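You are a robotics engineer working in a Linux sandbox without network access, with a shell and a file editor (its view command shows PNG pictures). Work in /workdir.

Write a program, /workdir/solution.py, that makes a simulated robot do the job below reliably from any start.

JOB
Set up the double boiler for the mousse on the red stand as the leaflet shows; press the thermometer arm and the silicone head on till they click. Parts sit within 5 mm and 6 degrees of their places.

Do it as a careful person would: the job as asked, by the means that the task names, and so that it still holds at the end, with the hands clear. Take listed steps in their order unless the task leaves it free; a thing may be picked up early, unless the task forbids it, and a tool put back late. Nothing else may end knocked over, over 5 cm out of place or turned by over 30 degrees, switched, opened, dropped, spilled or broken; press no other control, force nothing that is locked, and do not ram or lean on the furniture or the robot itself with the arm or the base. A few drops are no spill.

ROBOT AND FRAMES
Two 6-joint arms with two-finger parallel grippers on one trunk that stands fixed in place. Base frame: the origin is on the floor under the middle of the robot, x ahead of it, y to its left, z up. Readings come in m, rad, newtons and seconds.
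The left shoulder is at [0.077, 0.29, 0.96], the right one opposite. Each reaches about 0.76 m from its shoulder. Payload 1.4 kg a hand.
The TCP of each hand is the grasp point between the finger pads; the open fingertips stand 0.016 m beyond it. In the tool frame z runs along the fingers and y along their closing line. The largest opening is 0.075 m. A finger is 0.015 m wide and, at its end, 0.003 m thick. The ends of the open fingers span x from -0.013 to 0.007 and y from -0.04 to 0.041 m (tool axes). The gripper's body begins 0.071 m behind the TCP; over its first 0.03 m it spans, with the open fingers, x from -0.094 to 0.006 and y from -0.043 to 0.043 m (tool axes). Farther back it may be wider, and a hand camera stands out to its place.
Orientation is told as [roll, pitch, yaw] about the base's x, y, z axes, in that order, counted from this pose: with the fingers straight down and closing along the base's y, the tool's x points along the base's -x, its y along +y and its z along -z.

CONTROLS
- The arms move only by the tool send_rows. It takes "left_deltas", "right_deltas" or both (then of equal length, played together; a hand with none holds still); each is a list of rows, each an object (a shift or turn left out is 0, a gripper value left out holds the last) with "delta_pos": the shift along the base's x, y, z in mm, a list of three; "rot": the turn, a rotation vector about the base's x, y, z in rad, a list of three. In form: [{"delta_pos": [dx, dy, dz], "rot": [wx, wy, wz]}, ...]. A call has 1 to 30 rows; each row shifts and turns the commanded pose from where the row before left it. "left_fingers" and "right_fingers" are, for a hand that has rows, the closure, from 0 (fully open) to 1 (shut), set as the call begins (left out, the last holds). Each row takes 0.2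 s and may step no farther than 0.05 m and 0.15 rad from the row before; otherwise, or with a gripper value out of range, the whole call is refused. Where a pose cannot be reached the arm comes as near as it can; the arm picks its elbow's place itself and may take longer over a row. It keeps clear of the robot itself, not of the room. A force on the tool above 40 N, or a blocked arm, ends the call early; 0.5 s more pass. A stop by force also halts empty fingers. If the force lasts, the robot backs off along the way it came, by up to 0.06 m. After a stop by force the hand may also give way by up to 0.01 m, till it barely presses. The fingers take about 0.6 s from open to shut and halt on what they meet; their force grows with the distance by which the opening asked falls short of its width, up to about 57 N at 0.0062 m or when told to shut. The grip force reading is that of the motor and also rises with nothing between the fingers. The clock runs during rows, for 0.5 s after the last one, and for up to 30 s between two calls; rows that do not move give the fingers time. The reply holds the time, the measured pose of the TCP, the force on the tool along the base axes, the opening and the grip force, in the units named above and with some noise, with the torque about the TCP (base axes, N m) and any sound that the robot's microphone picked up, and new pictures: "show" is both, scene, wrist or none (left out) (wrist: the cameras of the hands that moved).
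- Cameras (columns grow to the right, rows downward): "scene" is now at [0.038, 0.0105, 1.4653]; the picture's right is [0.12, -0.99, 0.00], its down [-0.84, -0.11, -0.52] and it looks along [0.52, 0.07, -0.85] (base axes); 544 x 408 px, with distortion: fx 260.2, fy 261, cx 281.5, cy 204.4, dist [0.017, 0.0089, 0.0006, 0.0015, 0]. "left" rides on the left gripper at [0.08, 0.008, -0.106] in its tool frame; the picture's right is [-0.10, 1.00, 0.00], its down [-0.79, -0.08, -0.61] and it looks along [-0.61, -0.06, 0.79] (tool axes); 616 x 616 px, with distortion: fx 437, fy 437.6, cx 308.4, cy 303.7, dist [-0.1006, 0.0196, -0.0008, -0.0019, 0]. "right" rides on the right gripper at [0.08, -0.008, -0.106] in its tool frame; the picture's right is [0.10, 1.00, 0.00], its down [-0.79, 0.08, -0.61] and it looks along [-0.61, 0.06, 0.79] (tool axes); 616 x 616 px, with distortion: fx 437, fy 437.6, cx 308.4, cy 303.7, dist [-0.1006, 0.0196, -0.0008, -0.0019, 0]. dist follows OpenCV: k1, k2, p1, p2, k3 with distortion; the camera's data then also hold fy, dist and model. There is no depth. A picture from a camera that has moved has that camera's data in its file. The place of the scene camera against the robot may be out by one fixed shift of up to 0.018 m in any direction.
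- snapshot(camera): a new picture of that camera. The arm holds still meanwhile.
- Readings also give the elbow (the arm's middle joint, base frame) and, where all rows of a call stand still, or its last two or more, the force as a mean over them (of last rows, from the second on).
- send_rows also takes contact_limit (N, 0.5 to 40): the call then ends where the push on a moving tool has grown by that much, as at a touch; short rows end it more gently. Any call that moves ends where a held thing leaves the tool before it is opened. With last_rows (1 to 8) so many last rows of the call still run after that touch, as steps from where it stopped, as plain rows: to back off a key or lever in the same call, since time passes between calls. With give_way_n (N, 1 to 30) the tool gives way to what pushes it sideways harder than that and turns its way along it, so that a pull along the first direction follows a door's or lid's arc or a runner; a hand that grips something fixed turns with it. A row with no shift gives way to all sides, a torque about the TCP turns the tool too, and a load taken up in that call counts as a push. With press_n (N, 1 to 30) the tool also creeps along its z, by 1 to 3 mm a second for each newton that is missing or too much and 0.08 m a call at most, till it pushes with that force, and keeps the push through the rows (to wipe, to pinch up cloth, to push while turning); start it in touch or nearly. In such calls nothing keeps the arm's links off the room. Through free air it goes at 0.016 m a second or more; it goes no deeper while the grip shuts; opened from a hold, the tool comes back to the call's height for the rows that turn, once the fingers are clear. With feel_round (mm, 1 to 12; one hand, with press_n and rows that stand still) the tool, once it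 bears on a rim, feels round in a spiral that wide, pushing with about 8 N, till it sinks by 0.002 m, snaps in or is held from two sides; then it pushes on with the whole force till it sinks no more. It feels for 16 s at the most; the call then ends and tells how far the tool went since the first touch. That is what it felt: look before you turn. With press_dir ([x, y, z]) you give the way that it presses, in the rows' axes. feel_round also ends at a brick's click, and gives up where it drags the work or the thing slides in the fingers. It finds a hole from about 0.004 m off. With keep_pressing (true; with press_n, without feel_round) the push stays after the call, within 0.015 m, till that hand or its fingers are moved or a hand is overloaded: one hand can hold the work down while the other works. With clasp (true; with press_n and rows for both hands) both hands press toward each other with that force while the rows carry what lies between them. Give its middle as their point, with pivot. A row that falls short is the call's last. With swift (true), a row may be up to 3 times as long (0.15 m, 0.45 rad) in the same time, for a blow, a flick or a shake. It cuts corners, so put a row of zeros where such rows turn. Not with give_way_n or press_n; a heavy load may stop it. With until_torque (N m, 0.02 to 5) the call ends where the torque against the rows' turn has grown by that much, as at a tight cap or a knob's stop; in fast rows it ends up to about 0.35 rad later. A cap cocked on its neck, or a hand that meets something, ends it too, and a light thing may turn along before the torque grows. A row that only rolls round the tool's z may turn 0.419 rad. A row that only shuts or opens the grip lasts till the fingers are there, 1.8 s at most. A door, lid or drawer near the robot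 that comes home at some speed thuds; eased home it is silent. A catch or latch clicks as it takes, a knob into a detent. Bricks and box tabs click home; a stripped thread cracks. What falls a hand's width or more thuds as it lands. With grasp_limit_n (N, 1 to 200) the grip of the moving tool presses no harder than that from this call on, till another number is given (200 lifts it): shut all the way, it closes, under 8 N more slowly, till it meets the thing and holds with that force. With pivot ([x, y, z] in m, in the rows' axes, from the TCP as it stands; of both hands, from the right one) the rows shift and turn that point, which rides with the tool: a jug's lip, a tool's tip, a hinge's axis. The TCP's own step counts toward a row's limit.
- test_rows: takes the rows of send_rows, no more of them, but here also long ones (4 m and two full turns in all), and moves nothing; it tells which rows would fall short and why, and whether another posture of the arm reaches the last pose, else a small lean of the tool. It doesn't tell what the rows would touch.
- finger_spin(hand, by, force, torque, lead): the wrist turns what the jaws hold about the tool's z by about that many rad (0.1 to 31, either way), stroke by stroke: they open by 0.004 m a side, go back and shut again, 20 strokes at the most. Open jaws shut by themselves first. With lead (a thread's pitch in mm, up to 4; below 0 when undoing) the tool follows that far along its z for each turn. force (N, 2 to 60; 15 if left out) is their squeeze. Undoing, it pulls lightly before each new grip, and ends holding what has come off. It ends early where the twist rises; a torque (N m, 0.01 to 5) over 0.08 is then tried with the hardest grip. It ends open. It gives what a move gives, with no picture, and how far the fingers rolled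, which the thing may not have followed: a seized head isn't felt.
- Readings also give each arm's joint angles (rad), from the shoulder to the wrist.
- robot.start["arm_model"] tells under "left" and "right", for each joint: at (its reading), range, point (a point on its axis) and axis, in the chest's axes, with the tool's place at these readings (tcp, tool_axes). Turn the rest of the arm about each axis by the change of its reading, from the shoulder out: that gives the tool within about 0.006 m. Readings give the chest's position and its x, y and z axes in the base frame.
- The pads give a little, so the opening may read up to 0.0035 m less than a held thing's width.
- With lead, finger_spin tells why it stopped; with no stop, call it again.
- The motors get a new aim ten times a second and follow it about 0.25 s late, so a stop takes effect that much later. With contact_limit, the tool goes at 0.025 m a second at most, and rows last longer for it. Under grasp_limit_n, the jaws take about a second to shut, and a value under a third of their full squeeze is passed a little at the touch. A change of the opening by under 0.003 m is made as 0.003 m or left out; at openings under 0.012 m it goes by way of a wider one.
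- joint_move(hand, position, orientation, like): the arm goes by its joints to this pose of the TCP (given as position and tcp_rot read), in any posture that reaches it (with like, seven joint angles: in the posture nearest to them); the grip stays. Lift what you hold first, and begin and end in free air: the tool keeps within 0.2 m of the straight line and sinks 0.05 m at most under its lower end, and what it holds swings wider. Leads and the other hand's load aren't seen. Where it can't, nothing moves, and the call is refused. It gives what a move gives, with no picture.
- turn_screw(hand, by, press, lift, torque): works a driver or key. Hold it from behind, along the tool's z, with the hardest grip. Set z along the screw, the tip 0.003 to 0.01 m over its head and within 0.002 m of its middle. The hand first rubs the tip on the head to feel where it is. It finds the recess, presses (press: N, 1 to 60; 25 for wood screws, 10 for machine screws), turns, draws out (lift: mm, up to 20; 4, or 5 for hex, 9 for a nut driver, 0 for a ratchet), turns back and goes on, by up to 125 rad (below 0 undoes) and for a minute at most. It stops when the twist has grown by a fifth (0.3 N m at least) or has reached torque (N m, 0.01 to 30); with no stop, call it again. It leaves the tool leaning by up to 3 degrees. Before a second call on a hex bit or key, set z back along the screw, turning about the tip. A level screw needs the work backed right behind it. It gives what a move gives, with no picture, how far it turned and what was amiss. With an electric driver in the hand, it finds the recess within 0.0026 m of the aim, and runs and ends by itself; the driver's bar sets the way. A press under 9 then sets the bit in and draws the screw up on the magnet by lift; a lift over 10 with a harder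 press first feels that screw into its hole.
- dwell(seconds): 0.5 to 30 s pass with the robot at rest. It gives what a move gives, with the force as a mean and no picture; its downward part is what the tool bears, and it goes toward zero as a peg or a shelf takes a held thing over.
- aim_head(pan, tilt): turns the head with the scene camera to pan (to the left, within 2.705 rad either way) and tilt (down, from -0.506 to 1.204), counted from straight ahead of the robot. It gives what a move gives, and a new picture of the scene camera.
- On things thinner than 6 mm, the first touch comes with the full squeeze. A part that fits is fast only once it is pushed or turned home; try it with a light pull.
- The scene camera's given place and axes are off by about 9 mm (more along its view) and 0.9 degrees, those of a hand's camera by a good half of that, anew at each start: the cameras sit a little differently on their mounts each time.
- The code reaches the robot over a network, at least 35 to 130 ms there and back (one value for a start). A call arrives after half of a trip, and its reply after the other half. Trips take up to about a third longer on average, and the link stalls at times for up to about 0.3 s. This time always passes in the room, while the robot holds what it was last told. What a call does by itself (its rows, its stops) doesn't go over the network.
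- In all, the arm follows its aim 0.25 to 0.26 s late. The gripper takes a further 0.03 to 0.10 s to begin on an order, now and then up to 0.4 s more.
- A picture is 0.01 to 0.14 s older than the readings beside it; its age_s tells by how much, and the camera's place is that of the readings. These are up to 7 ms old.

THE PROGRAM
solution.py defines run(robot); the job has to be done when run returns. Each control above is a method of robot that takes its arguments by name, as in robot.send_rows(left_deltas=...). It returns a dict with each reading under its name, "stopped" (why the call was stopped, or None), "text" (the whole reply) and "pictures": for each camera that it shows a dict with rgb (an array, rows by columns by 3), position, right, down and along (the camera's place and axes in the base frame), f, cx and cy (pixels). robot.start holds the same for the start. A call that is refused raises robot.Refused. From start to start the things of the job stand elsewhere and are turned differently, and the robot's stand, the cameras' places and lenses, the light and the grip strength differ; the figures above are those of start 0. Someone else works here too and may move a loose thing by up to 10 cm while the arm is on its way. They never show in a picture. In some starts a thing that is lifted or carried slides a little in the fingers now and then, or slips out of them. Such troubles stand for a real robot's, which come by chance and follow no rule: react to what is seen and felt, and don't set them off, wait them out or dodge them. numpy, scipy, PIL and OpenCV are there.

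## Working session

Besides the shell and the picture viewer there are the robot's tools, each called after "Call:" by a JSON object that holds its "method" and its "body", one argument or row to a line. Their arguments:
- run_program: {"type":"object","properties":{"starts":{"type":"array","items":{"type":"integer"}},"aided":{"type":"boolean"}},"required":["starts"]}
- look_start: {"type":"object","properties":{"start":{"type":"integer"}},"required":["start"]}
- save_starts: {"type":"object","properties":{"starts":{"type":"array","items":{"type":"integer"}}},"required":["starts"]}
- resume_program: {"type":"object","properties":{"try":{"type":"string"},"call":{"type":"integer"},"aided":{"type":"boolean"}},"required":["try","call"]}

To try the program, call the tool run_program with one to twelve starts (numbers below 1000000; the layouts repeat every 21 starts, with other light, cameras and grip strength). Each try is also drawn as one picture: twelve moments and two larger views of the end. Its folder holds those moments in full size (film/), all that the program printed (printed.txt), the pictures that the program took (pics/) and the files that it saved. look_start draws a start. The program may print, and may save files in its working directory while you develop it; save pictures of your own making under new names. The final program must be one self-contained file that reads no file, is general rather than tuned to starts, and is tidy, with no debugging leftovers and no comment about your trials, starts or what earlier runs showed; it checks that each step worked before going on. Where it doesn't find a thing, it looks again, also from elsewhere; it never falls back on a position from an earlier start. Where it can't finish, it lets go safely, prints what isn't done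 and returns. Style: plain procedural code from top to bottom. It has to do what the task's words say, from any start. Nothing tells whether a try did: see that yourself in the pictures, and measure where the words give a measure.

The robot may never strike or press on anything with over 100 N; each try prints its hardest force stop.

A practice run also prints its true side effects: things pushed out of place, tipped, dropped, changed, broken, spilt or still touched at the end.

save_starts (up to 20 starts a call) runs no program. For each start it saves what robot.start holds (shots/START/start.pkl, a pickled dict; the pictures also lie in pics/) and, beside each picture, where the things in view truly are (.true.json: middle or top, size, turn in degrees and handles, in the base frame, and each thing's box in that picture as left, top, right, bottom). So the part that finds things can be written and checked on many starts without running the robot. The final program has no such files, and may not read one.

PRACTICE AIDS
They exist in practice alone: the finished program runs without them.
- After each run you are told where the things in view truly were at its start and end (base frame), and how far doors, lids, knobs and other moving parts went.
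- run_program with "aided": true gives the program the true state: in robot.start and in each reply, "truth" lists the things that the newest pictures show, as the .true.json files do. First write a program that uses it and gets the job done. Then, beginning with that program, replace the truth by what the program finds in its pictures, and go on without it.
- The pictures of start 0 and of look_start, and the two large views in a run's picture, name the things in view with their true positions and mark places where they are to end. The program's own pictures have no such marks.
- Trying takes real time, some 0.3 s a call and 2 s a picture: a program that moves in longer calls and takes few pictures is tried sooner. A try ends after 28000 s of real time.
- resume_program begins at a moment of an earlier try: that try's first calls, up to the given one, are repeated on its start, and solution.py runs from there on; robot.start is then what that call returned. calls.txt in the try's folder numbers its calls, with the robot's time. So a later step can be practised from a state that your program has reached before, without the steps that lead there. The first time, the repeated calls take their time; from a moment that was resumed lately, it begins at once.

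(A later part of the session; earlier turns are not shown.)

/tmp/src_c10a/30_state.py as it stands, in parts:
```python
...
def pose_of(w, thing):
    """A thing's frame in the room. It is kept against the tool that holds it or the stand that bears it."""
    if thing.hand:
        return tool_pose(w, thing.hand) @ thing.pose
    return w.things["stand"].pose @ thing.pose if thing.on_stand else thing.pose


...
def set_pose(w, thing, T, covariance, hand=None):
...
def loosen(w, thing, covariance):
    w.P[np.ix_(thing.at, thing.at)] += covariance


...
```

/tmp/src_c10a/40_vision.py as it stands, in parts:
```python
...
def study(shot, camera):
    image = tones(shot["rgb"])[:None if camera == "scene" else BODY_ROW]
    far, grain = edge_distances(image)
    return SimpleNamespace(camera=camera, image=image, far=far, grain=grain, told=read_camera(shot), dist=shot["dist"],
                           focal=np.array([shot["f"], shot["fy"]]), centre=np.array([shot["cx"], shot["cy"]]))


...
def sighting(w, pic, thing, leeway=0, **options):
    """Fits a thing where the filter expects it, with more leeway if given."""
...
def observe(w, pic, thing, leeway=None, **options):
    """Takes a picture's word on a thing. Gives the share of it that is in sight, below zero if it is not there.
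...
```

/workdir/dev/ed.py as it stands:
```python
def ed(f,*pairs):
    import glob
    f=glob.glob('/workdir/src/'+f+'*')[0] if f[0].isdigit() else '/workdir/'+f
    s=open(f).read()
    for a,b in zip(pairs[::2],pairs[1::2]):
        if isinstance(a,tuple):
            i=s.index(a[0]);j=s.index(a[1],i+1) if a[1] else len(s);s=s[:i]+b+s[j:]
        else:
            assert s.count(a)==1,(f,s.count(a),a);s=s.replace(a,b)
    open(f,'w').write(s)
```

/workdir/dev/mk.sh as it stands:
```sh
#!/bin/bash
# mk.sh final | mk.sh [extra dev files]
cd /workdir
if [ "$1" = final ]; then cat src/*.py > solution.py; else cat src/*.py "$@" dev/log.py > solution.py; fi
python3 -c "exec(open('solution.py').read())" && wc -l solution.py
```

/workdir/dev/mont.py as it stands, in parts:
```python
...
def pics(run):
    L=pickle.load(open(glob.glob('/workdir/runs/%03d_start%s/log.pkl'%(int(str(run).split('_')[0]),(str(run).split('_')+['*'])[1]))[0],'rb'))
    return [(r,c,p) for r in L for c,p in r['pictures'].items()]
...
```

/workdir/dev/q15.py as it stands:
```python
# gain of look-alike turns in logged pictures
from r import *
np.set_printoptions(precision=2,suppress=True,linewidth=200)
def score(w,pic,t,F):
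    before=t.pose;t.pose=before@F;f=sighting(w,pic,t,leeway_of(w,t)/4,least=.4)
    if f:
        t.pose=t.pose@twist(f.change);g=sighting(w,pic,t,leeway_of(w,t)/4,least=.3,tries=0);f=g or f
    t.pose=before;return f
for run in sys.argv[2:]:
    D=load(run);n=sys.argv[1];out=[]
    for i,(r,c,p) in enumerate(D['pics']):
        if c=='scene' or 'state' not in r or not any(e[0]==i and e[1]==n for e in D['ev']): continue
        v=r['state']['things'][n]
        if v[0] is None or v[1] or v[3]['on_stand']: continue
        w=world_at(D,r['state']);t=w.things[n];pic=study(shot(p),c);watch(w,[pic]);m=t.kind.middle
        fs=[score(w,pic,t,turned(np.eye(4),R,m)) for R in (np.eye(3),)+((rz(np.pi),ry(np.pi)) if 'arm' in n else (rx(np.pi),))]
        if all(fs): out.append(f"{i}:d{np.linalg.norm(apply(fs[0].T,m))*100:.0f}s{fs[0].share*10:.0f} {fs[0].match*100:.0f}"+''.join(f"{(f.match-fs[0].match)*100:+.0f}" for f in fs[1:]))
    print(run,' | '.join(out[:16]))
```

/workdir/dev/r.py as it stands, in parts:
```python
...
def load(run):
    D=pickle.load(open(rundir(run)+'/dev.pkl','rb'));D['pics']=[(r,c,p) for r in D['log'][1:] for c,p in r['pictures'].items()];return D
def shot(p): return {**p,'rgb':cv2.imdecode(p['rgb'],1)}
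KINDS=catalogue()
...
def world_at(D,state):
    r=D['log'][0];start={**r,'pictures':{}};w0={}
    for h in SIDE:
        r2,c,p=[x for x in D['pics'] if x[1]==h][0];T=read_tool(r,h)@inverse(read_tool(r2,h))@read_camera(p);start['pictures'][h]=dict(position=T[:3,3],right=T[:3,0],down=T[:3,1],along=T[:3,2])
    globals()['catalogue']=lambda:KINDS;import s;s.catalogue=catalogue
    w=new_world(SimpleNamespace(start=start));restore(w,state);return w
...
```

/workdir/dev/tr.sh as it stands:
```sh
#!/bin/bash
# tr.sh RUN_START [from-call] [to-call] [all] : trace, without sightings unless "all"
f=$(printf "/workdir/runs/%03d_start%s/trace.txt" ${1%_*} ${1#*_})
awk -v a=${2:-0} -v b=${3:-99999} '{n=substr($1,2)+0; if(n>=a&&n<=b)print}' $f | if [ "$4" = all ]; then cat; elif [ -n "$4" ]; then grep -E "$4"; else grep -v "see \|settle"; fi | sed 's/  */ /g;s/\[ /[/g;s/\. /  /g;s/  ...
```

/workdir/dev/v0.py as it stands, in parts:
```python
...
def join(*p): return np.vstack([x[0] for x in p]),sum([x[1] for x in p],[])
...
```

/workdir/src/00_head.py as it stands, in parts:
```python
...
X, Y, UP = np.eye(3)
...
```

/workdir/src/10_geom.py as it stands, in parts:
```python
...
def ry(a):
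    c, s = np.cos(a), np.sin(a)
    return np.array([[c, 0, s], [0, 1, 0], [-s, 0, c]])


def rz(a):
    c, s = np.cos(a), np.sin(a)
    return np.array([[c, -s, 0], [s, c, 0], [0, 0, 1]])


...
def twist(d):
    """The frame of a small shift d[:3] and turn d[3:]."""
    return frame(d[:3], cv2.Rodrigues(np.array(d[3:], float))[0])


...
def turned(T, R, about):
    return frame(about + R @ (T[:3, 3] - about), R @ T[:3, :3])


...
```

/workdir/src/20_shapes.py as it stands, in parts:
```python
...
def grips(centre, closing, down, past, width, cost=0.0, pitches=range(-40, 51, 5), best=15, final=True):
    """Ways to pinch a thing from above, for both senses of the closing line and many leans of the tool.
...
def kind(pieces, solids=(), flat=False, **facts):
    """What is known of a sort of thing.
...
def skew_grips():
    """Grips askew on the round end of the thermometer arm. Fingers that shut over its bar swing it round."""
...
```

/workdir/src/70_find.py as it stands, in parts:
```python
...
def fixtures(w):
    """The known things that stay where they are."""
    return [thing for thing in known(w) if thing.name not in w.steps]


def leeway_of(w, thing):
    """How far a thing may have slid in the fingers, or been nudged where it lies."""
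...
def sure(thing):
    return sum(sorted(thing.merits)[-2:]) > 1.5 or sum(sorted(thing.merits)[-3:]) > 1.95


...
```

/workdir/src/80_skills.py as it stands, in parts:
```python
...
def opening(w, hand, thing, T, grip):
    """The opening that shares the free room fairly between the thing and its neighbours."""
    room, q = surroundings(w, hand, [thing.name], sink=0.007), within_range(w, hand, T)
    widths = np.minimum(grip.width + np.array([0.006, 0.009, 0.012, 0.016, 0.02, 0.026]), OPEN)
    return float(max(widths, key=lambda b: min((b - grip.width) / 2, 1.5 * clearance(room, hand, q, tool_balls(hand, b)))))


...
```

```bash
cd /workdir/dev; cat > /tmp/e.py <<'EOF'
from ed import ed
ed('70', '''def watch(w, pics, *things):
    """Follows the fixtures and the given things in pictures. Gives how much was seen of the last one."""
    for thing in fixtures(w) + [thing for thing in things if thing.name in w.steps]:
        if thing.name == "leaflet":
            loosen(w, thing, leeway_of(w, thing) / 9)
''', '''def reconsider(w, pic, thing):
    """Takes a loose thing to lie in one of the turns in which it looks much the same, if that fits clearly better."""
    before, fits = thing.pose, []
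    for R in [np.eye(3)] + thing.kind.mimics:
        thing.pose = before @ turned(np.eye(4), R, thing.kind.middle)
        for tries in (2, 0):
            found = sighting(w, pic, thing, leeway_of(w, thing) / 4, least=0.6, tries=tries)
            thing.pose = thing.pose @ twist(found.change) if found else thing.pose
        fits.append((found and found.match - 0.07 * bool(fits), pose_of(w, thing)))
    thing.pose = before
    if all(match for match, _ in fits) and max(match for match, _ in fits) > max(fits[0][0], 0.7):
        set_pose(w, thing, max(fits, key=lambda pair: pair[0])[1], 0)
        loosen(w, thing, leeway_of(w, thing) + np.eye(6) * 0.002 ** 2)


def follow(w, pics, thing, leeway, least):
    """Takes the pictures' word on a thing; gives how much was seen of it, below zero if it is not there."""
    if thing.name == "leaflet":
        loosen(w, thing, leeway_of(w, thing) / 9)
    if thing.kind.mimics and not (thing.hand or thing.clicked):
        reconsider(w, pics[0], thing)
    return sum(observe(w, pic, thing, leeway_of(w, thing) if leeway else None, least=least) for pic in pics)


def watch(w, pics, *things):
    """Follows the fixtures and the given things in pictures. Gives how much was seen of the last one."""
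    for thing in fixtures(w) + [thing for thing in things if thing.name in w.steps]:
''',
'''        thing.seen = sum(observe(w, pic, thing, leeway_of(w, thing), least=least) for pic in pics)
''','''        thing.seen = follow(w, pics, thing, True, least)
''',
'''        large = thing.kind.radius > 0.15
        if thing.name == "leaflet":
            loosen(w, thing, leeway_of(w, thing) / 9)
        observe(w, pic, thing, None if sure(thing) and thing.kind.vessel else leeway_of(w, thing), least=0.15 if large else 0.5)
''','''        follow(w, [pic], thing, not (sure(thing) and thing.kind.vessel), 0.15 if thing.kind.radius > 0.15 else 0.5)
''')
ed('20','''    mouth and glass: radius and height of a vessel's opening.
''','''    mouth and glass: radius and height of a vessel's opening; mimics: turns in which it looks much the same.
''',
'''match=0.55, snug=0.042)''','''match=0.55, snug=0.042, mimics=[])''',
'''                  + [grips((0, y, 7), UP, down, 7, 14, y / 7) for y in (22, 35) for down in (X, -X)], skew_grips()),
        rests=[0, 90, -90], clicks=True, lead=0.014, play=0.0007, press=3, colour=(-0.8, 0.02, -0.01))
''','''                  + [grips((0, y, 7), UP, down, 7, 14, y / 7) for y in (22, 35) for down in (X, -X)], skew_grips())
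        + grips((0, 38, 7), X, UP, 5, 17.7, 0, range(-55, 56, 5), final=False),
        rests=[0, 90, -90], stops=[0, (75, 90), (75, -90)], mimics=[rz(np.pi), ry(np.pi)],
        clicks=True, lead=0.014, play=0.0007, press=3, colour=(-0.8, 0.02, -0.01))
''',
'''        colour=(0.58, 0.02, -0.01))''','''        mimics=[ry(np.pi)], colour=(0.58, 0.02, -0.01))''',
'''        colour=(0.05, -0.02, 0.095))''','''        mimics=[ry(np.pi)], colour=(0.05, -0.02, 0.095))''')
ed('90','for _ in range(10):','for _ in range(14):')
EOF
PYTHONPATH=. python3 /tmp/e.py; timeout 500 python3 q15.py "spatula handle" 36_81 36_82 36_67 36_77 36_96 37_107 37_108 37_110 37_113 37_115  2>&1 | cut -c1-330; cat r.py | head -60
```

```text
36_81 14:d35s10 97-26 | 15:d31s5 100-13 | 20:d32s9 99-28 | 69:d44s6 100-25 | 70:d39s7 99-26 | 143:d24s10 99-38 | 144:d18s9 99-38
36_82 14:d38s10 99-29 | 17:d40s10 90-22 | 18:d34s8 95-36 | 107:d20s7 100-18 | 108:d16s7 99-16
36_67 14:d44s10 98-32 | 15:d34s10 99-35 | 117:d17s7 100-15 | 118:d15s7 98-11
36_77 14:d35s10 94-28 | 19:d58s9 98-20 | 117:d22s8 98-33 | 118:d17s9 96-27
36_96 15:d34s8 100-12 | 21:d41s10 96-28 | 22:d37s10 96-24 | 29:d40s8 95-22 | 30:d32s10 96-29 | 31:d29s8 83-4 | 32:d31s10 87-26 | 33:d33s10 92-26 | 153:d21s7 94-7 | 154:d15s7 96-10 | 158:d18s5 59+23 | 161:d30s10 79-30 | 162:d22s8 99-21 | 163:d17s8 98-15 | 168:d37s10 54+3 | 175:d40s10 39-4
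37_107 15:d34s9 100-30 | 19:d38s10 100-29 | 20:d34s10 71-22 | 55:d49s10 95-28 | 94:d42s10 97-30 | 95:d31s8 98-24 | 102:d38s9 95-30 | 103:d30s7 92-9 | 111:d40s6 94-32 | 112:d37s10 95-25 | 113:d31s8 99-15 | 120:d37s10 96-25 | 121:d33s7 100-12 | 129:d42s7 94-36 | 130:d36s9 94-24 | 131:d33s9 99-34
37_108 15:d33s6 100-15 | 104:d52s8 97-18 | 212:d22s8 100-17 | 213:d17s7 92-10 | 217:d36s10 96-26 | 218:d21s8 100-17 | 219:d17s8 100-14
37_110 15:d30s7 98-17 | 18:d38s10 98-30 | 112:d49s7 92-8 | 118:d49s5 99-30 | 119:d38s10 92-29 | 120:d31s6 98-13 | 127:d39s8 98-29 | 128:d32s7 98-11 | 136:d39s5 99-39 | 137:d37s10 96-34 | 145:d38s9 95-28 | 146:d30s7 99-19 | 154:d38s7 97-27 | 155:d36s9 96-26 | 163:d36s10 96-27 | 164:d29s7 97-11
37_113 18:d39s10 100-31 | 52:d42s8 100-23 | 78:d43s9 97-25 | 139:d35s10 100-34 | 140:d32s10 96-28 | 243:d23s10 100-40 | 244:d18s9 99-35 | 248:d36s10 97-29 | 249:d22s9 96-29 | 250:d17s8 97-29 | 254:d24s8 100-15 | 255:d18s7 100-22
37_115 15:d32s7 97-15 | 18:d40s10 97-27 | 78:d37s8 95-23 | 136:d42s6 95-23 | 137:d33s7 89-32 | 177:d45s8 93-18 | 190:d21s8 99-15 | 191:d16s8 99-15 | 195:d36s10 90-18 | 196:d25s10 99-37 | 197:d21s10 98-41 | 201:d22s8 100-20 | 202:d17s7 100-22
from s import *
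def rundir(run):
    a=str(run).split('_');return sorted(glob.glob('/workdir/runs/%s_start%s'%('%03d'%int(a[0]) if a[0] else '*',a[1] if a[1:] else '*')))[-1]
def load(run):
    D=pickle.load(open(rundir(run)+'/dev.pkl','rb'));D['pics']=[(r,c,p) for r in D['log'][1:] for c,p in r['pictures'].items()];return D
def shot(p): return {**p,'rgb':cv2.imdecode(p['rgb'],1)}
KINDS=catalogue()
def overlay(p,cam,items,txt='',zoom=None,size=616):
    p=shot(p);pic=SimpleNamespace(dist=p['dist'],focal=np.array([p['f'],p['fy']]),centre=np.array([p['cx'],p['cy']]))
    U=[project(pic,apply(T,showing(KINDS[n] if isinstance(n,str) else n,inverse(T)[:3,3])[:,:3])) for n,T,_ in items]
    z,o=size/616,np.zeros(2)
    if zoom is not None and U:
        u=np.clip(U[zoom],0,615);z=np.clip(size*.8/(np.ptp(u,axis=0).max()+1),z,4);o=np.clip((u.min(0)+u.max(0))/2-size/2/z,0,616-size/z)
    m=cv2.warpAffine((255*(p['rgb']/255.)**.7).astype('u1'),np.array([[z,0,-z*o[0]],[0,z,-z*o[1]]]),(size,size),flags=cv2.INTER_CUBIC)
    for u,(n,T,q) in zip(U,items):
        for v in (u-o)*z: cv2.circle(m,tuple((np.clip(v,-99,999)*16).astype(int)),10,(0,255,0) if q>.55 else (255,0,255),-1,cv2.LINE_AA,4)
    m=np.ascontiguousarray(m if cam=='scene' else m[::-1,::-1]);cv2.putText(m,txt,(5,20),0,.6,(255,255,0),2);return m
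def world_at(D,state):
    r=D['log'][0];start={**r,'pictures':{}};w0={}
    for h in SIDE:
        r2,c,p=[x for x in D['pics'] if x[1]==h][0];T=read_tool(r,h)@inverse(read_tool(r2,h))@read_camera(p);start['pictures'][h]=dict(position=T[:3,3],right=T[:3,0],down=T[:3,1],along=T[:3,2])
    globals()['catalogue']=lambda:KINDS;import s;s.catalogue=catalogue
    w=new_world(SimpleNamespace(start=start));restore(w,state);return w
def restore(w,st,things=True):
    w.x[:66]=st['x'][:66];w.P[:66]=0;w.P[:,:66]=0;w.P[:66,:66]=st['P'][:66,:66]
    for h,a in st['arms'].items(): w.arms[h].__dict__.update(a)
    if things:
        w.P=st['P'].copy();w.__dict__.update(st['misc']);w.greys={c:list(g) for c,g in st.get('greys',w.greys).items()}
        for n,v in st['things'].items():
            t=w.things[n];t.pose,t.hand,t.merits=v[:3];t.__dict__.update(v[3] if v[3:] else {});t.merits=list(t.merits or []);t.first=getattr(t,'first',None) if getattr(t,'first',None) is not None else t.pose
            if t.hand: w.arms[t.hand].held=t
if __name__=='__main__':
    D=load(sys.argv[1]);ims=[];a=sys.argv[3:]+[None]*3
    for i in eval(sys.argv[2]):
        r,c,p=D['pics'][i];it={}
        for e in D['ev']:
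            if e[0]==i and (e[1] not in it or e[3]>it[e[1]][2]): it[e[1]]=e[1:]
        k=[j for j,n in enumerate(it) if a[2] and n.endswith(a[2])]
        ims.append(overlay(p,c,list(it.values()) if a[2]!='raw' else [],f'{i} {c}',zoom=k[0] if k else None,size=int(a[1] or 400)))
    grid(ims,int(a[0] or 4))
def at(run,c):
    D=load(run);return D,world_at(D,[e['state'] for e in D['log'][:c+1] if 'state' in e][-1])
def tru(D,c,name): return [(np.round(np.array(t['centre'])*1000,1),t['yaw'],t['tilt']) for t in D['log'][c].get('truth') or [] if name in t['name']]
```

```bash
cd /workdir/dev; cat > /tmp/e.py <<'EOF'
from ed import ed
ed('70', '''    if thing.kind.mimics and not (thing.hand or thing.clicked):''','''    if thing.kind.mimics and not thing.hand and (not thing.on_stand or (thing.pressed and not thing.clicked)):''')
EOF
PYTHONPATH=. python3 /tmp/e.py; cat > q16.py <<'EOF'
# does reconsider flip in logged pictures?
from r import *
for run in sys.argv[1:]:
    D=load(run);out=[];n0=0
    for i,(r,c,p) in enumerate(D['pics']):
        if c=='scene' or 'state' not in r: continue
        names=[n for n in KINDS if KINDS[n].mimics and any(e[0]==i and e[1]==n for e in D['ev']) and r['state']['things'][n][0] is not None and not r['state']['things'][n][1] and not r['state']['things'][n][3]['on_stand']]
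        if not names: continue
        w=world_at(D,r['state']);pic=study(shot(p),c);watch(w,[pic])
        for n in names:
            t=w.things[n];b=pose_of(w,t);reconsider(w,pic,t);n0+=1
            d=np.diag(b[:3,:3].T@pose_of(w,t)[:3,:3])
            if d.min()<0: out.append(f"{i} {n[-6:]} {d.round()}")
    print(run,n0,' | '.join(out))
EOF
timeout 570 python3 q16.py 36_81 36_82 36_67 36_77 36_65 36_104 37_107 37_108 37_113 | cut -c1-600; cat log.py
```

```text
36_81 18 
36_82 12 
36_67 13 
36_77 20 
36_65 17 
36_104 17 
37_107 100 15 er arm [-1. -1.  1.] | 19 er arm [-1. -1.  1.] | 94 er arm [-1. -1.  1.] | 95 er arm [-1. -1.  1.] | 102 er arm [-1. -1.  1.] | 103 er arm [-1. -1.  1.] | 113 er arm [-1. -1.  1.] | 121 er arm [-1. -1.  1.] | 131 er arm [-1. -1.  1.] | 139 er arm [-1. -1.  1.] | 149 er arm [-1. -1.  1.] | 150 er arm [-1. -1.  1.] | 156 er arm [-1. -1.  1.] | 157 er arm [-1. -1.  1.] | 159 er arm [-1. -1.  1.] | 160 er arm [-1. -1.  1.] | 170 er arm [-1. -1.  1.] | 171 er arm [-1. -1.  1.] | 172 er arm [-1. -1.  1.] | 173 er arm [-1. -1.  1.] | 174 er arm [-1. -1.  1.] | 176 er arm [-1. -1.  1.] |
37_108 28 107 er arm [-1.  1. -1.] | 110 er arm [-1.  1. -1.]
37_113 45 141 er arm [-1.  1. -1.] | 142 er arm [-1.  1. -1.]

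# ==== development logging
import pickle as _pk, time as _tm, traceback as _tb
np.set_printoptions(precision=1, suppress=True, linewidth=220)
LOG = []; EV = []; _W = []; NPIC = [0]
def say(*a): print(f"[{len(LOG)-1} t{LOG[-1]['t']:.0f} p{NPIC[0]-1}]", *a, file=_OUT, flush=True)
def _snap():
    if not _W: return None
    w = _W[0]
    return dict(x=w.x.copy(), P=w.P.copy(), things={t.name: (t.pose, t.hand, list(t.merits), {k: getattr(t, k, None) for k in ('first', 'on_stand', 'lost', 'pressed', 'missed', 'handled', 'clicked', 'allowed', 'heading')}) for t in w.things.values()}, arms={h: dict(q=a.q, slack=a.slack, width=a.width) for h, a in w.arms.items()},
                misc={k: getattr(w, k, None) for k in ('clutter', 'centre', 'steps', 'left_limit', 'table')}, greys={c: [np.median(g, 0)] if g else [] for c, g in w.greys.items()})
class _Robot:
    def __init__(s, r): s.r = r; s.start = r.start; s.Refused = r.Refused; LOG.append({k: v for k, v in r.start.items() if k != 'pictures'})
    def __getattr__(s, n):
        def f(**k):
            r = getattr(s.r, n)(**k); e = dict(r); e['call'] = (n, k); e['pictures'] = {}
            for c, p in r['pictures'].items():
                e['pictures'][c] = {**p, 'rgb': cv2.imencode('.png', p['rgb'])[1]}; NPIC[0] += 1
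            LOG.append(e)
            odd = [l for l in r['text'].split('\n') if l.split(':')[0] not in r or 'heard' in l]
            if r['stopped'] or odd: say('REPLY', r['stopped'], odd)
            return r
        return f
def _wrap(name, after=None, before=None):
    if name not in globals(): return
    g = globals()[name]
    def f(*a, **k):
        b = before(*a, **k) if before else None
        r = g(*a, **k)
        if after: after(r, b, *a, **k)
        return r
    globals()[name] = f
_wrap('new_world', lambda r, b, *a: _W.append(r))
_wrap('photograph', lambda r, b, *a: (LOG[-1].update(state=_snap()), [setattr(p, 'n', NPIC[0] - len(LOG[-1]['pictures']) + list(LOG[-1]['pictures']).index(p.camera)) for p in r]))
_wrap('sighting', lambda r, b, w, pic, t, leeway=0, **k: r and (EV.append((getattr(pic, 'n', -1), t.name, r.T, r.match)), say(f"   see {pic.camera[0]}{getattr(pic, 'n', -1)} {t.name} m{r.match:.2f} w{r.weakest:.2f} s{r.surprise:.0f} sh{r.share:.2f}", 'wide' * (np.ndim(leeway) > 0), pose_of(w, t)[:3, :3] @ r.change[:3] * 1000, np.degrees(r.change[3:]))))
_wrap('observe_fingers', lambda r, b, w, pic: say('fingers', pic.camera, r, w.x[w.arms[pic.camera].at + MOUNT] * 1000))
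_wrap('settle', lambda r, b, w, h, T, p, play, *a, **k: say(f'   settle {r} n{len(LOG)-b}', miss(w, h, T, p) * 1000, 'bias', w.arms[h].bias * 1000), lambda *a, **k: len(LOG))
_mv = lambda r, b, w, t, *a, **k: r and say('MOVE', t.name, r.hand, f'gap {r.gap*1000:.0f} grip', r.grip.centre * 1000, 'from', (pose_of(w, t)[:3, 3] * 1000).round(), '' if r.stop is None else f'STOP {(r.stop[:3, 3] * 1000).round()}', 'q', np.degrees(joints_for(r.hand, r.start @ r.grip.tool)).round())
_wrap('choose_move', _mv); _wrap('choose_press', lambda r, *a: r and (say('REGRIP'), _mv(r, *a)))
_wrap('review', lambda r, b, w: say('REVIEW', *[f"{n[-4:]}:{np.linalg.norm(e[:3])*1000:.1f}/{np.degrees(np.linalg.norm(e[3:])):.0f}" for n in w.steps for e in [place_error(w, w.things[n])]]))
_wrap('sink', lambda r, b, w, t, place, h, push, **k: say(f'   sink to {h*1000:.0f} push {push}:', untwist(inverse(place) @ pose_of(w, t)) * [1000, 1000, 1000, 57.3, 57.3, 57.3], 'F', LOG[-1][t.hand + '_contact_force']))
_wrap('work_fingers', lambda r, b, w, h, width, *a: say(f'   fingers {h} {width*1000:.0f} -> {w.arms[h].width*1000:.1f}', LOG[-1][h + '_grasp_force']))
_wrap('press_home', lambda r, b, w, t, home: say('   press', w.heard, [round(e[t.hand + '_position'][2] * 1000, 1) for e in LOG[b - 1:]], untwist(inverse(home) @ pose_of(w, t)) * [1000, 1000, 1000, 57.3, 57.3, 57.3]), lambda *a, **k: len(LOG))
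_wrap('drive', lambda r, b, w, h, path, push=0, *a, **k: LOG[-1].update(drive=dict(h=h, q0=b[0], bias=b[1], fr=b[2], goal=path[-1], q=true_joints(w, h), push=np.max(push), n=len(path), ok=r, way=getattr(w.arms[h], 'way', 0), held=w.arms[h].held and w.arms[h].held.name)), lambda w, h, *a, **k: (true_joints(w, h), w.arms[h].bias, w.arms[h].friction))
_wrap('spot', lambda r, b, w, pic, t, *a, **k: r and say('FOUND', t.name, pic.camera, getattr(pic, 'n', -1), middle_of(w, t) * 1000, [round(float(m), 2) for m in t.merits], 'tilt', round(np.degrees(np.arccos(t.pose[2, 2] * .99999)))))
_wrap('seat', lambda r, b, w, t, *a: say('PLACED', t.name, place_error(w, t) * [1e3, 1e3, 1e3, 57.3, 57.3, 57.3], 'click' * bool(t.clicked), 'MISSED' * bool(t.missed)))
_wrap('find_again', lambda r, b, w, t: say('AGAIN done', t.name, (middle_of(w, t) - b) * 1000, place_error(w, t) * [1e3, 1e3, 1e3, 57.3, 57.3, 57.3] if t.on_stand else ''), lambda w, t: (say('AGAIN', t.name), middle_of(w, t))[1])
_wrap('survey', lambda r, b, w: (LOG[-1].update(surveyed=_snap()), say('SURVEYED', [(t.name[-5:], [int(100 * m) for m in t.merits]) for t in known(w) if t.merits])))
_init = Setback.__init__
Setback.__init__ = lambda s, *a: (_init(s, *a), say('SETBACK', *a))[0]
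_run = run
def run(robot):
    global _OUT
    _OUT = open('trace.txt', 'w'); t0 = _tm.process_time()
    try: _run(_Robot(robot))
    finally:
        say('END cpu', round(_tm.process_time() - t0))
        _pk.dump(dict(log=LOG, ev=EV, end=_snap()), open('dev.pkl', 'wb'))
```

```bash
cd /workdir; sed -i 's/^CHANCES = .*/CHANCES = {"pot": 0, "bowl": 0, "cup": 0, "chunk 1": 0, "chunk 2": 0, "chunk 3": 0, "thermometer": 0, "beech spatula": 0}/' dev/drop.py; dev/mk.sh dev/drop.py
```

```text
2304 solution.py
```

Call:
{"method": "run_program", "body": {
  "starts": [107,108,113,96],
  "aided": true
}}

```text
start 107: the program ran to its end; ended at 1532 s after 599 calls; force stops 0; side effects: none; picture: runs/038_start107/film.png
truly, at the start (base frame, m): pot stand middle [0.472, -0.023, 0.821], turned -91.0 degrees; small steel pot middle [0.321, 0.339, 0.776], turned 77.0 degrees; small glass bowl middle [0.719, 0.347, 0.773], turned -140.0 degrees; chocolate chunk middle [0.32, -0.16, 0.748], turned -144.0 degrees; chocolate chunk middle [0.31, 0.037, 0.756], turned -100.0 degrees; chocolate chunk middle [0.289, -0.047, 0.753], turned 15.0 degrees; yolk cup middle [0.307, 0.159, 0.761], turned 128.0 degrees; beech spatula middle [0.417, -0.402, 0.763], turned -91.0 degrees; spatula handle middle [0.422, -0.342, 0.764], turned -91.0 degrees; dial thermometer middle [0.466, -0.252, 0.755], turned 140.0 degrees; silicone head middle [0.357, -0.27, 0.765], turned -91.0 degrees; chocolate platter middle [0.321, -0.009, 0.744], turned -79.0 degrees; utensil rest middle [0.428, -0.334, 0.793], turned -91.0 degrees
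truly, at the end (base frame, m): pot stand middle [0.472, -0.023, 0.821], turned -91.0 degrees; small steel pot middle [0.473, 0.061, 0.784], turned -91.0 degrees; small glass bowl middle [0.472, 0.06, 0.815], turned -128.0 degrees; chocolate chunk middle [0.474, 0.084, 0.795], turned 178.0 degrees; chocolate chunk middle [0.493, 0.049, 0.795], turned -32.0 degrees; chocolate chunk middle [0.454, 0.049, 0.795], turned 118.0 degrees; yolk cup middle [0.43, -0.119, 0.769], turned 114.0 degrees; beech spatula middle [0.523, -0.09, 0.863], turned -89.0 degrees; spatula handle middle [0.523, -0.156, 0.837], turned -90.0 degrees; dial thermometer middle [0.465, -0.25, 0.755], turned 141.0 degrees; silicone head middle [0.523, -0.155, 0.936], turned -89.0 degrees; thermometer arm middle [0.58, -0.289, 0.75], turned -91.0 degrees; door lever middle [0.139, 0.522, 1.021], turned to -0.0 degrees (shut 0.0, open 40.0); utensil rest middle [0.428, -0.334, 0.793], turned -91.0 degrees
truly, parts that move: door lever turns from 0 (shut) to 40 (open) degrees: -0 at the start, -0 to -0 on the way, -0 at the end
TEST DROP thermometer arm [ 633. -263.  872.]
the thermometer arm slipped out of the fingers
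the thermometer arm is not to be seen
the thermometer arm is not to be seen
the thermometer arm is not to be seen
the thermometer arm is not to be seen
the thermometer arm could not be put in its place
TEST DROP spatula handle [ 437. -341.  829.]
the spatula handle slipped out of the fingers
TEST DROP silicone head [ 464. -237.  875.]
the silicone head slipped out of the fingers
Not done: thermometer arm, thermometer

start 108: the program ran to its end; ended at 1269 s after 555 calls; force stops 0; side effects: none; picture: runs/038_start108/film.png
truly, at the start (base frame, m): pot stand middle [0.523, 0.042, 0.821], turned -90.0 degrees; small steel pot middle [0.4, 0.393, 0.776], turned -95.0 degrees; small glass bowl middle [0.623, 0.362, 0.773], turned -90.0 degrees; chocolate chunk middle [0.398, -0.113, 0.748], turned -21.0 degrees; chocolate chunk middle [0.644, 0.126, 0.748], turned -89.0 degrees; chocolate chunk middle [0.332, 0.074, 0.753], turned 61.0 degrees; yolk cup middle [0.365, 0.211, 0.761], turned -98.0 degrees; beech spatula middle [0.506, -0.359, 0.763], turned -84.0 degrees; spatula handle middle [0.504, -0.299, 0.764], turned -84.0 degrees; dial thermometer middle [0.526, -0.239, 0.759], turned 77.0 degrees; silicone head middle [0.431, -0.235, 0.765], turned -84.0 degrees; thermometer arm middle [0.33, -0.239, 0.747], turned -88.0 degrees; chocolate platter middle [0.373, 0.05, 0.744], turned -90.0 degrees; utensil rest middle [0.509, -0.29, 0.793], turned -84.0 degrees
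truly, at the end (base frame, m): pot stand middle [0.523, 0.042, 0.821], turned -90.0 degrees; small steel pot middle [0.523, 0.125, 0.784], turned 90.0 degrees; small glass bowl middle [0.523, 0.124, 0.815], turned -94.0 degrees; chocolate chunk middle [0.543, 0.113, 0.795], turned -31.0 degrees; chocolate chunk middle [0.656, 0.06, 0.748], turned -89.0 degrees; chocolate chunk middle [0.503, 0.114, 0.795], turned -150.0 degrees; yolk cup middle [0.481, -0.054, 0.769], turned -129.0 degrees; beech spatula middle [0.575, -0.025, 0.863], turned -87.0 degrees; spatula handle middle [0.575, -0.091, 0.837], turned -91.0 degrees; dial thermometer middle [0.524, 0.09, 0.867], turned 170.0 degrees; silicone head middle [0.575, -0.091, 0.936], turned -87.0 degrees; thermometer arm middle [0.523, 0.053, 0.897], turned -90.0 degrees; door lever middle [0.189, 0.572, 1.021], turned to -0.0 degrees (shut 0.0, open 40.0); utensil rest middle [0.51, -0.289, 0.793], turned -85.0 degrees
truly, parts that move: door lever turns from 0 (shut) to 40 (open) degrees: -0 at the start, -0 to -0 on the way, -0 at the end
the chunk 1 lies differently
the chunk 1 lies differently
the chunk 1 lies differently
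the chunk 1 lies differently
no grip reaches the chunk 1
no grip reaches the chunk 1
no grip reaches the chunk 1
the fingers did not get hold of the chunk 1
the chunk 1 lies differently
no grip reaches the chunk 1
the chunk 1 lies differently
no grip reaches the chunk 1
no grip reaches the chunk 1
no grip reaches the chunk 1
the chunk 1 could not be put in its place
TEST DROP thermometer arm [ 420. -136.  898.]
the thermometer arm slipped out of the fingers
TEST DROP spatula handle [ 474. -283.  852.]
the spatula handle slipped out of the fingers
TEST DROP silicone head [ 473. -223.  817.]
the silicone head slipped out of the fingers
Not done: chunk 1

start 113: the program ran to its end; ended at 1075 s after 455 calls; force stops 0; side effects: none; picture: runs/038_start113/film.png
truly, at the start (base frame, m): pot stand middle [0.472, -0.018, 0.821], turned -92.0 degrees; small steel pot middle [0.388, 0.315, 0.776], turned -93.0 degrees; small glass bowl middle [0.665, 0.295, 0.773], turned 87.0 degrees; chocolate chunk middle [0.272, 0.29, 0.748], turned -11.0 degrees; chocolate chunk middle [0.336, -0.21, 0.748], turned 138.0 degrees; chocolate chunk middle [0.324, -0.149, 0.748], turned 14.0 degrees; yolk cup middle [0.29, 0.131, 0.761], turned -75.0 degrees; beech spatula middle [0.397, -0.471, 0.763], turned -92.0 degrees; spatula handle middle [0.403, -0.411, 0.764], turned -92.0 degrees; dial thermometer middle [0.542, -0.34, 0.755], turned 85.0 degrees; silicone head middle [0.34, -0.338, 0.765], turned -92.0 degrees; thermometer arm middle [0.438, -0.342, 0.755], turned 178.0 degrees; chocolate platter middle [0.316, -0.017, 0.744], turned -98.0 degrees; utensil rest middle [0.409, -0.404, 0.793], turned -92.0 degrees; door lever middle [0.139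, 0.472, 1.021], turned to -0.0 degrees (shut 0.0, open 40.0); double boiler leaflet middle [0.691, -0.054, 0.873], turned -88.0 degrees
truly, at the end (base frame, m): pot stand middle [0.472, -0.018, 0.821], turned -92.0 degrees; small steel pot middle [0.474, 0.067, 0.784], turned 88.0 degrees; small glass bowl middle [0.473, 0.066, 0.815], turned 94.0 degrees; chocolate chunk middle [0.495, 0.053, 0.795], turned -123.0 degrees; chocolate chunk middle [0.475, 0.089, 0.795], turned 88.0 degrees; chocolate chunk middle [0.454, 0.055, 0.795], turned 118.0 degrees; yolk cup middle [0.427, -0.115, 0.769], turned -115.0 degrees; beech spatula middle [0.522, -0.087, 0.863], turned -94.0 degrees; spatula handle middle [0.52, -0.152, 0.837], turned -93.0 degrees; dial thermometer middle [0.473, 0.03, 0.867], turned -134.0 degrees; silicone head middle [0.52, -0.152, 0.936], turned -90.0 degrees; thermometer arm middle [0.472, -0.007, 0.897], turned -91.0 degrees; door lever middle [0.139, 0.472, 1.021], turned to -0.0 degrees (shut 0.0, open 40.0); utensil rest middle [0.409, -0.404, 0.793], turned -92.0 degrees
truly, parts that move: door lever turns from 0 (shut) to 40 (open) degrees: -0 at the start, -0 to -0 on the way, -0 at the end
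TEST DROP thermometer arm [ 428. -299.  863.]
the thermometer arm slipped out of the fingers
TEST DROP spatula handle [ 419. -396.  853.]
the spatula handle slipped out of the fingers
TEST DROP silicone head [ 398. -314.  815.]
the silicone head slipped out of the fingers
The double boiler is set up.

start 96: the program ran to its end; ended at 1398 s after 560 calls; force stops 0; side effects: none; picture: runs/038_start96/film.png
truly, at the start (base frame, m): pot stand middle [0.587, -0.017, 0.821], turned -93.0 degrees; small steel pot middle [0.455, 0.322, 0.776], turned -88.0 degrees; small glass bowl middle [0.634, 0.326, 0.773], turned -94.0 degrees; chocolate chunk middle [0.368, 0.1, 0.748], turned -164.0 degrees; chocolate chunk middle [0.464, 0.188, 0.748], turned 5.0 degrees; chocolate chunk middle [0.37, -0.003, 0.748], turned -6.0 degrees; yolk cup middle [0.445, 0.121, 0.761], turned -103.0 degrees; beech spatula middle [0.55, -0.433, 0.763], turned -93.0 degrees; spatula handle middle [0.558, -0.373, 0.764], turned -93.0 degrees; dial thermometer middle [0.69, -0.344, 0.755], turned 132.0 degrees; silicone head middle [0.496, -0.298, 0.765], turned -93.0 degrees; thermometer arm middle [0.422, -0.163, 0.752], turned 105.0 degrees; chocolate platter middle [0.423, -0.05, 0.744], turned -90.0 degrees; door lever middle [0.239, 0.472, 1.021], turned to -0.0 degrees (shut 0.0, open 40.0); utensil rest middle [0.564, -0.365, 0.793], turned -93.0 degrees
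truly, at the end (base frame, m): pot stand middle [0.587, -0.017, 0.821], turned -93.0 degrees; small steel pot middle [0.591, 0.065, 0.784], turned 86.0 degrees; small glass bowl middle [0.59, 0.065, 0.815], turned -123.0 degrees; chocolate chunk middle [0.594, 0.09, 0.795], turned 177.0 degrees; chocolate chunk middle [0.572, 0.055, 0.795], turned 115.0 degrees; chocolate chunk middle [0.611, 0.053, 0.795], turned -36.0 degrees; yolk cup middle [0.541, -0.111, 0.769], turned -128.0 degrees; beech spatula middle [0.636, -0.086, 0.863], turned -90.0 degrees; spatula handle middle [0.632, -0.151, 0.837], turned -92.0 degrees; dial thermometer middle [0.59, 0.032, 0.867], turned -175.0 degrees; silicone head middle [0.632, -0.151, 0.936], turned -90.0 degrees; thermometer arm middle [0.588, -0.006, 0.897], turned -93.0 degrees; door lever middle [0.239, 0.472, 1.021], turned to -0.0 degrees (shut 0.0, open 40.0); utensil rest middle [0.567, -0.366, 0.793], turned -94.0 degrees
truly, parts that move: door lever turns from 0 (shut) to 40 (open) degrees: -0 at the start, -0 to -0 on the way, -0 at the end
TEST DROP thermometer arm [ 393. -166.  813.]
the thermometer arm slipped out of the fingers
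TEST DROP spatula handle [ 392. -235.  805.]
the spatula handle slipped out of the fingers
TEST DROP silicone head [ 591. -264.  874.]
the silicone head slipped out of the fingers
The double boiler is set up.
```

```bash
cd /workdir/dev; W=190 ./tr.sh 38_108 0 330 'MOVE|FOUND chunk|AGAIN|SETBACK|fingers left|PLACED' | grep -v "^$" | head -90
```

```text
[0 p-1] fingers left True [-0.9 3.5 2.5 0.5 0.7 -1.3]
[7 p1] fingers left True [-1.1 3.6 2.5 1.5 1.6 -2.1]
[25 p9] FOUND chunk 1 left 9 [324.6 72.1 752.9] [0.85] tilt 21
[29 p11] FOUND chunk 1 left 11 [636.6 122.3 747.2] [0.94] tilt 1
[33 p13] FOUND chunk 2 right 13 [325.1 71.4 753 ] [0.87] tilt 18
[33 p13] FOUND chunk 3 right 13 [389.4 -117.3 748.6] [0.87] tilt 1
[41 p17] MOVE chunk 1 left gap 8 grip [0 0 5.] from [638 119 739.] STOP [514 277 740.] q [21 63 68 11 104 16.]
[46 p19] SETBACK the chunk 1 lies differently
[47 p19] AGAIN chunk 1
[49 p20] AGAIN done chunk 1 [26 1.7 12.2] 
[49 p20] MOVE chunk 1 left gap 10 grip [0 0 5.] from [667 110 773.] STOP [528 248 748.] q [21 61 70 -0 105 12.]
[51 p21] SETBACK the chunk 1 lies differently
[52 p21] AGAIN chunk 1
[54 p22] AGAIN done chunk 1 [10.4 1.5 4.2] 
[54 p22] MOVE chunk 1 left gap 6 grip [0 0 5.] from [675 89 782.] STOP [622 127 748.] q [23 61 75 -15 105 -0.]
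[56 p23] SETBACK the chunk 1 lies differently
[57 p23] AGAIN chunk 1
[59 p24] AGAIN done chunk 1 [7.2 -1.8 1.6] 
[59 p24] MOVE chunk 1 left gap -2 grip [0 0 5.] from [681 85 777.] STOP [629 213 748.] q [23 63 72 -13 103 1.]
[63 p26] SETBACK the chunk 1 lies differently
[64 p26] AGAIN chunk 1
[68 p28] AGAIN done chunk 1 [-0.5 -3.7 2.6] 
[68 p28] SETBACK no grip reaches the chunk 1
[69 p28] AGAIN chunk 1
[73 p30] AGAIN done chunk 1 [0.1 -0.7 -2 ] 
[73 p30] SETBACK no grip reaches the chunk 1
[74 p30] AGAIN chunk 1
[76 p31] AGAIN done chunk 1 [-3.1 -3.3 1.6] 
[76 p31] SETBACK no grip reaches the chunk 1
[77 p31] AGAIN chunk 1
[83 p34] AGAIN done chunk 1 [-9.6 9.2 1 ] 
[83 p34] MOVE chunk 1 left gap 6 grip [0 0 5.] from [674 85 772.] STOP [553 280 740.] q [24 73 40 26 107 5.]
[91 p36] fingers left 0 -> 0.0 30.2
[93 p36] fingers left 46 -> 46.2 0.0
[94 p36] SETBACK the fingers did not get hold of the chunk 1
[95 p36] AGAIN chunk 1
[97 p37] AGAIN done chunk 1 [9.7 3.3 4.5] 
[97 p37] MOVE chunk 1 left gap 2 grip [0 0 5.] from [681 87 775.] STOP [500 281 740.] q [25 69 52 11 114 3.]
[99 p38] SETBACK the chunk 1 lies differently
[100 p38] AGAIN chunk 1
[104 p40] AGAIN done chunk 1 [0.7 0.1 -0.4] 
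[104 p40] SETBACK no grip reaches the chunk 1
[105 p40] AGAIN chunk 1
[110 p42] AGAIN done chunk 1 [-8.1 -6.3 6.4] 
[110 p42] MOVE chunk 1 left gap -4 grip [0 0 5.] from [683 82 769.] STOP [551 297 740.] q [26 74 42 20 114 4.]
[114 p44] SETBACK the chunk 1 lies differently
[115 p44] AGAIN chunk 1
[119 p46] AGAIN done chunk 1 [10.7 1.8 2.7] 
[119 p46] SETBACK no grip reaches the chunk 1
[120 p46] AGAIN chunk 1
[124 p48] AGAIN done chunk 1 [0.1 0.1 0.2] 
[124 p48] SETBACK no grip reaches the chunk 1
[125 p48] AGAIN chunk 1
[129 p50] AGAIN done chunk 1 [10.3 0.7 8.8] 
[129 p50] SETBACK no grip reaches the chunk 1
[130 p50] SETBACK the chunk 1 could not be put in its place
[130 p50] MOVE pot left gap 44 grip [62.5 -11 62 ] from [395 388 741.] q [-10 47 79 60 104 65.]
[138 p52] fingers left 0 -> 7.3 49.1
[141 p54] MOVE pot left gap 0 grip [62.5 -11 62 ] from [396 385 771.] q [-10 45 75 67 104 65.]
[154 p60] fingers left 33 -> 33.3 0.1
[156 p62] PLACED pot [0.7 -1.5 1.1 -0.4 -0.2 0.6] 
[156 p62] MOVE bowl left gap 50 grip [73.5 0 58 ] from [617 355 740.] q [0 48 80 23 81 -21.]
[169 p64] fingers left 0 -> 4.2 49.4
[172 p66] MOVE bowl left gap 0 grip [73.5 0 58 ] from [613 355 769.] q [0 45 77 29 82 -21.]
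[184 p70] fingers left 31 -> 31.1 0.0
[186 p72] PLACED bowl [0.9 0.8 -1.3 0.3 -0.1 -0 ] 
[186 p72] MOVE chunk 2 left gap 11 grip [0 0 5.] from [326 70 746.] q [50 27 129 9 95 -72.]
[197 p74] fingers left 0 -> 25.2 11.9
[200 p76] MOVE chunk 2 left gap 0 grip [0 0 5.] from [322 72 782.] q [50 23 123 25 94 -74.]
[218 p84] fingers left 46 -> 46.2 0.0
[220 p86] PLACED chunk 2 [-1.3 0.6 1.2 -1.8 -0.7 -1.1] 
[220 p86] MOVE chunk 3 left gap 12 grip [0 0 5.] from [387 -119 742.] q [54 58 69 32 104 30.]
[230 p88] fingers left 0 -> 25.2 12.0
[233 p90] MOVE chunk 3 left gap 0 grip [0 0 5.] from [388 -119 777.] q [54 56 64 40 105 31.]
[246 p96] fingers left 46 -> 46.2 0.0
[248 p98] PLACED chunk 3 [0.5 -0.4 0 -0.5 -0 -0.5] 
[248 p98] MOVE cup right gap 25 grip [0 0 29.] from [358 207 740.] q [59 60 66 19 89 -1.]
[262 p102] MOVE cup right gap 0 grip [0 0 29.] from [356 202 771.] q [59 57 65 25 89 -1.]
[274 p108] PLACED cup [-0.6 1.4 -0.4 -0.2 -0.3 0 ] 
[274 p108] MOVE th arm left gap 12 grip [0 15 7.] from [319 -283 742.] q [61 66 62 10 70 -19.]
[286 p110] fingers left 0 -> 17.1 49.7
[289 p112] MOVE th arm left gap 0 grip [0 15 7.] from [319 -282 777.] q [61 61 63 14 70 -19.]
[292 p112] fingers left 0 -> 0.0 9.5
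[292 p112] SETBACK the th arm slipped out of the fingers
[292 p112] AGAIN th arm
[296 p114] AGAIN done th arm [-46.2 -41.6 -189.1] 
[296 p114] MOVE th arm left gap 11 grip [0 15 7.] from [386 -176 741.] q [47 58 78 10 58 -36.]
[308 p116] fingers left 0 -> 17.1 49.6
[311 p118] MOVE th arm left gap 0 grip [0 15 7.] from [386 -175 773.] q [47 54 77 15 58 -37.]
```

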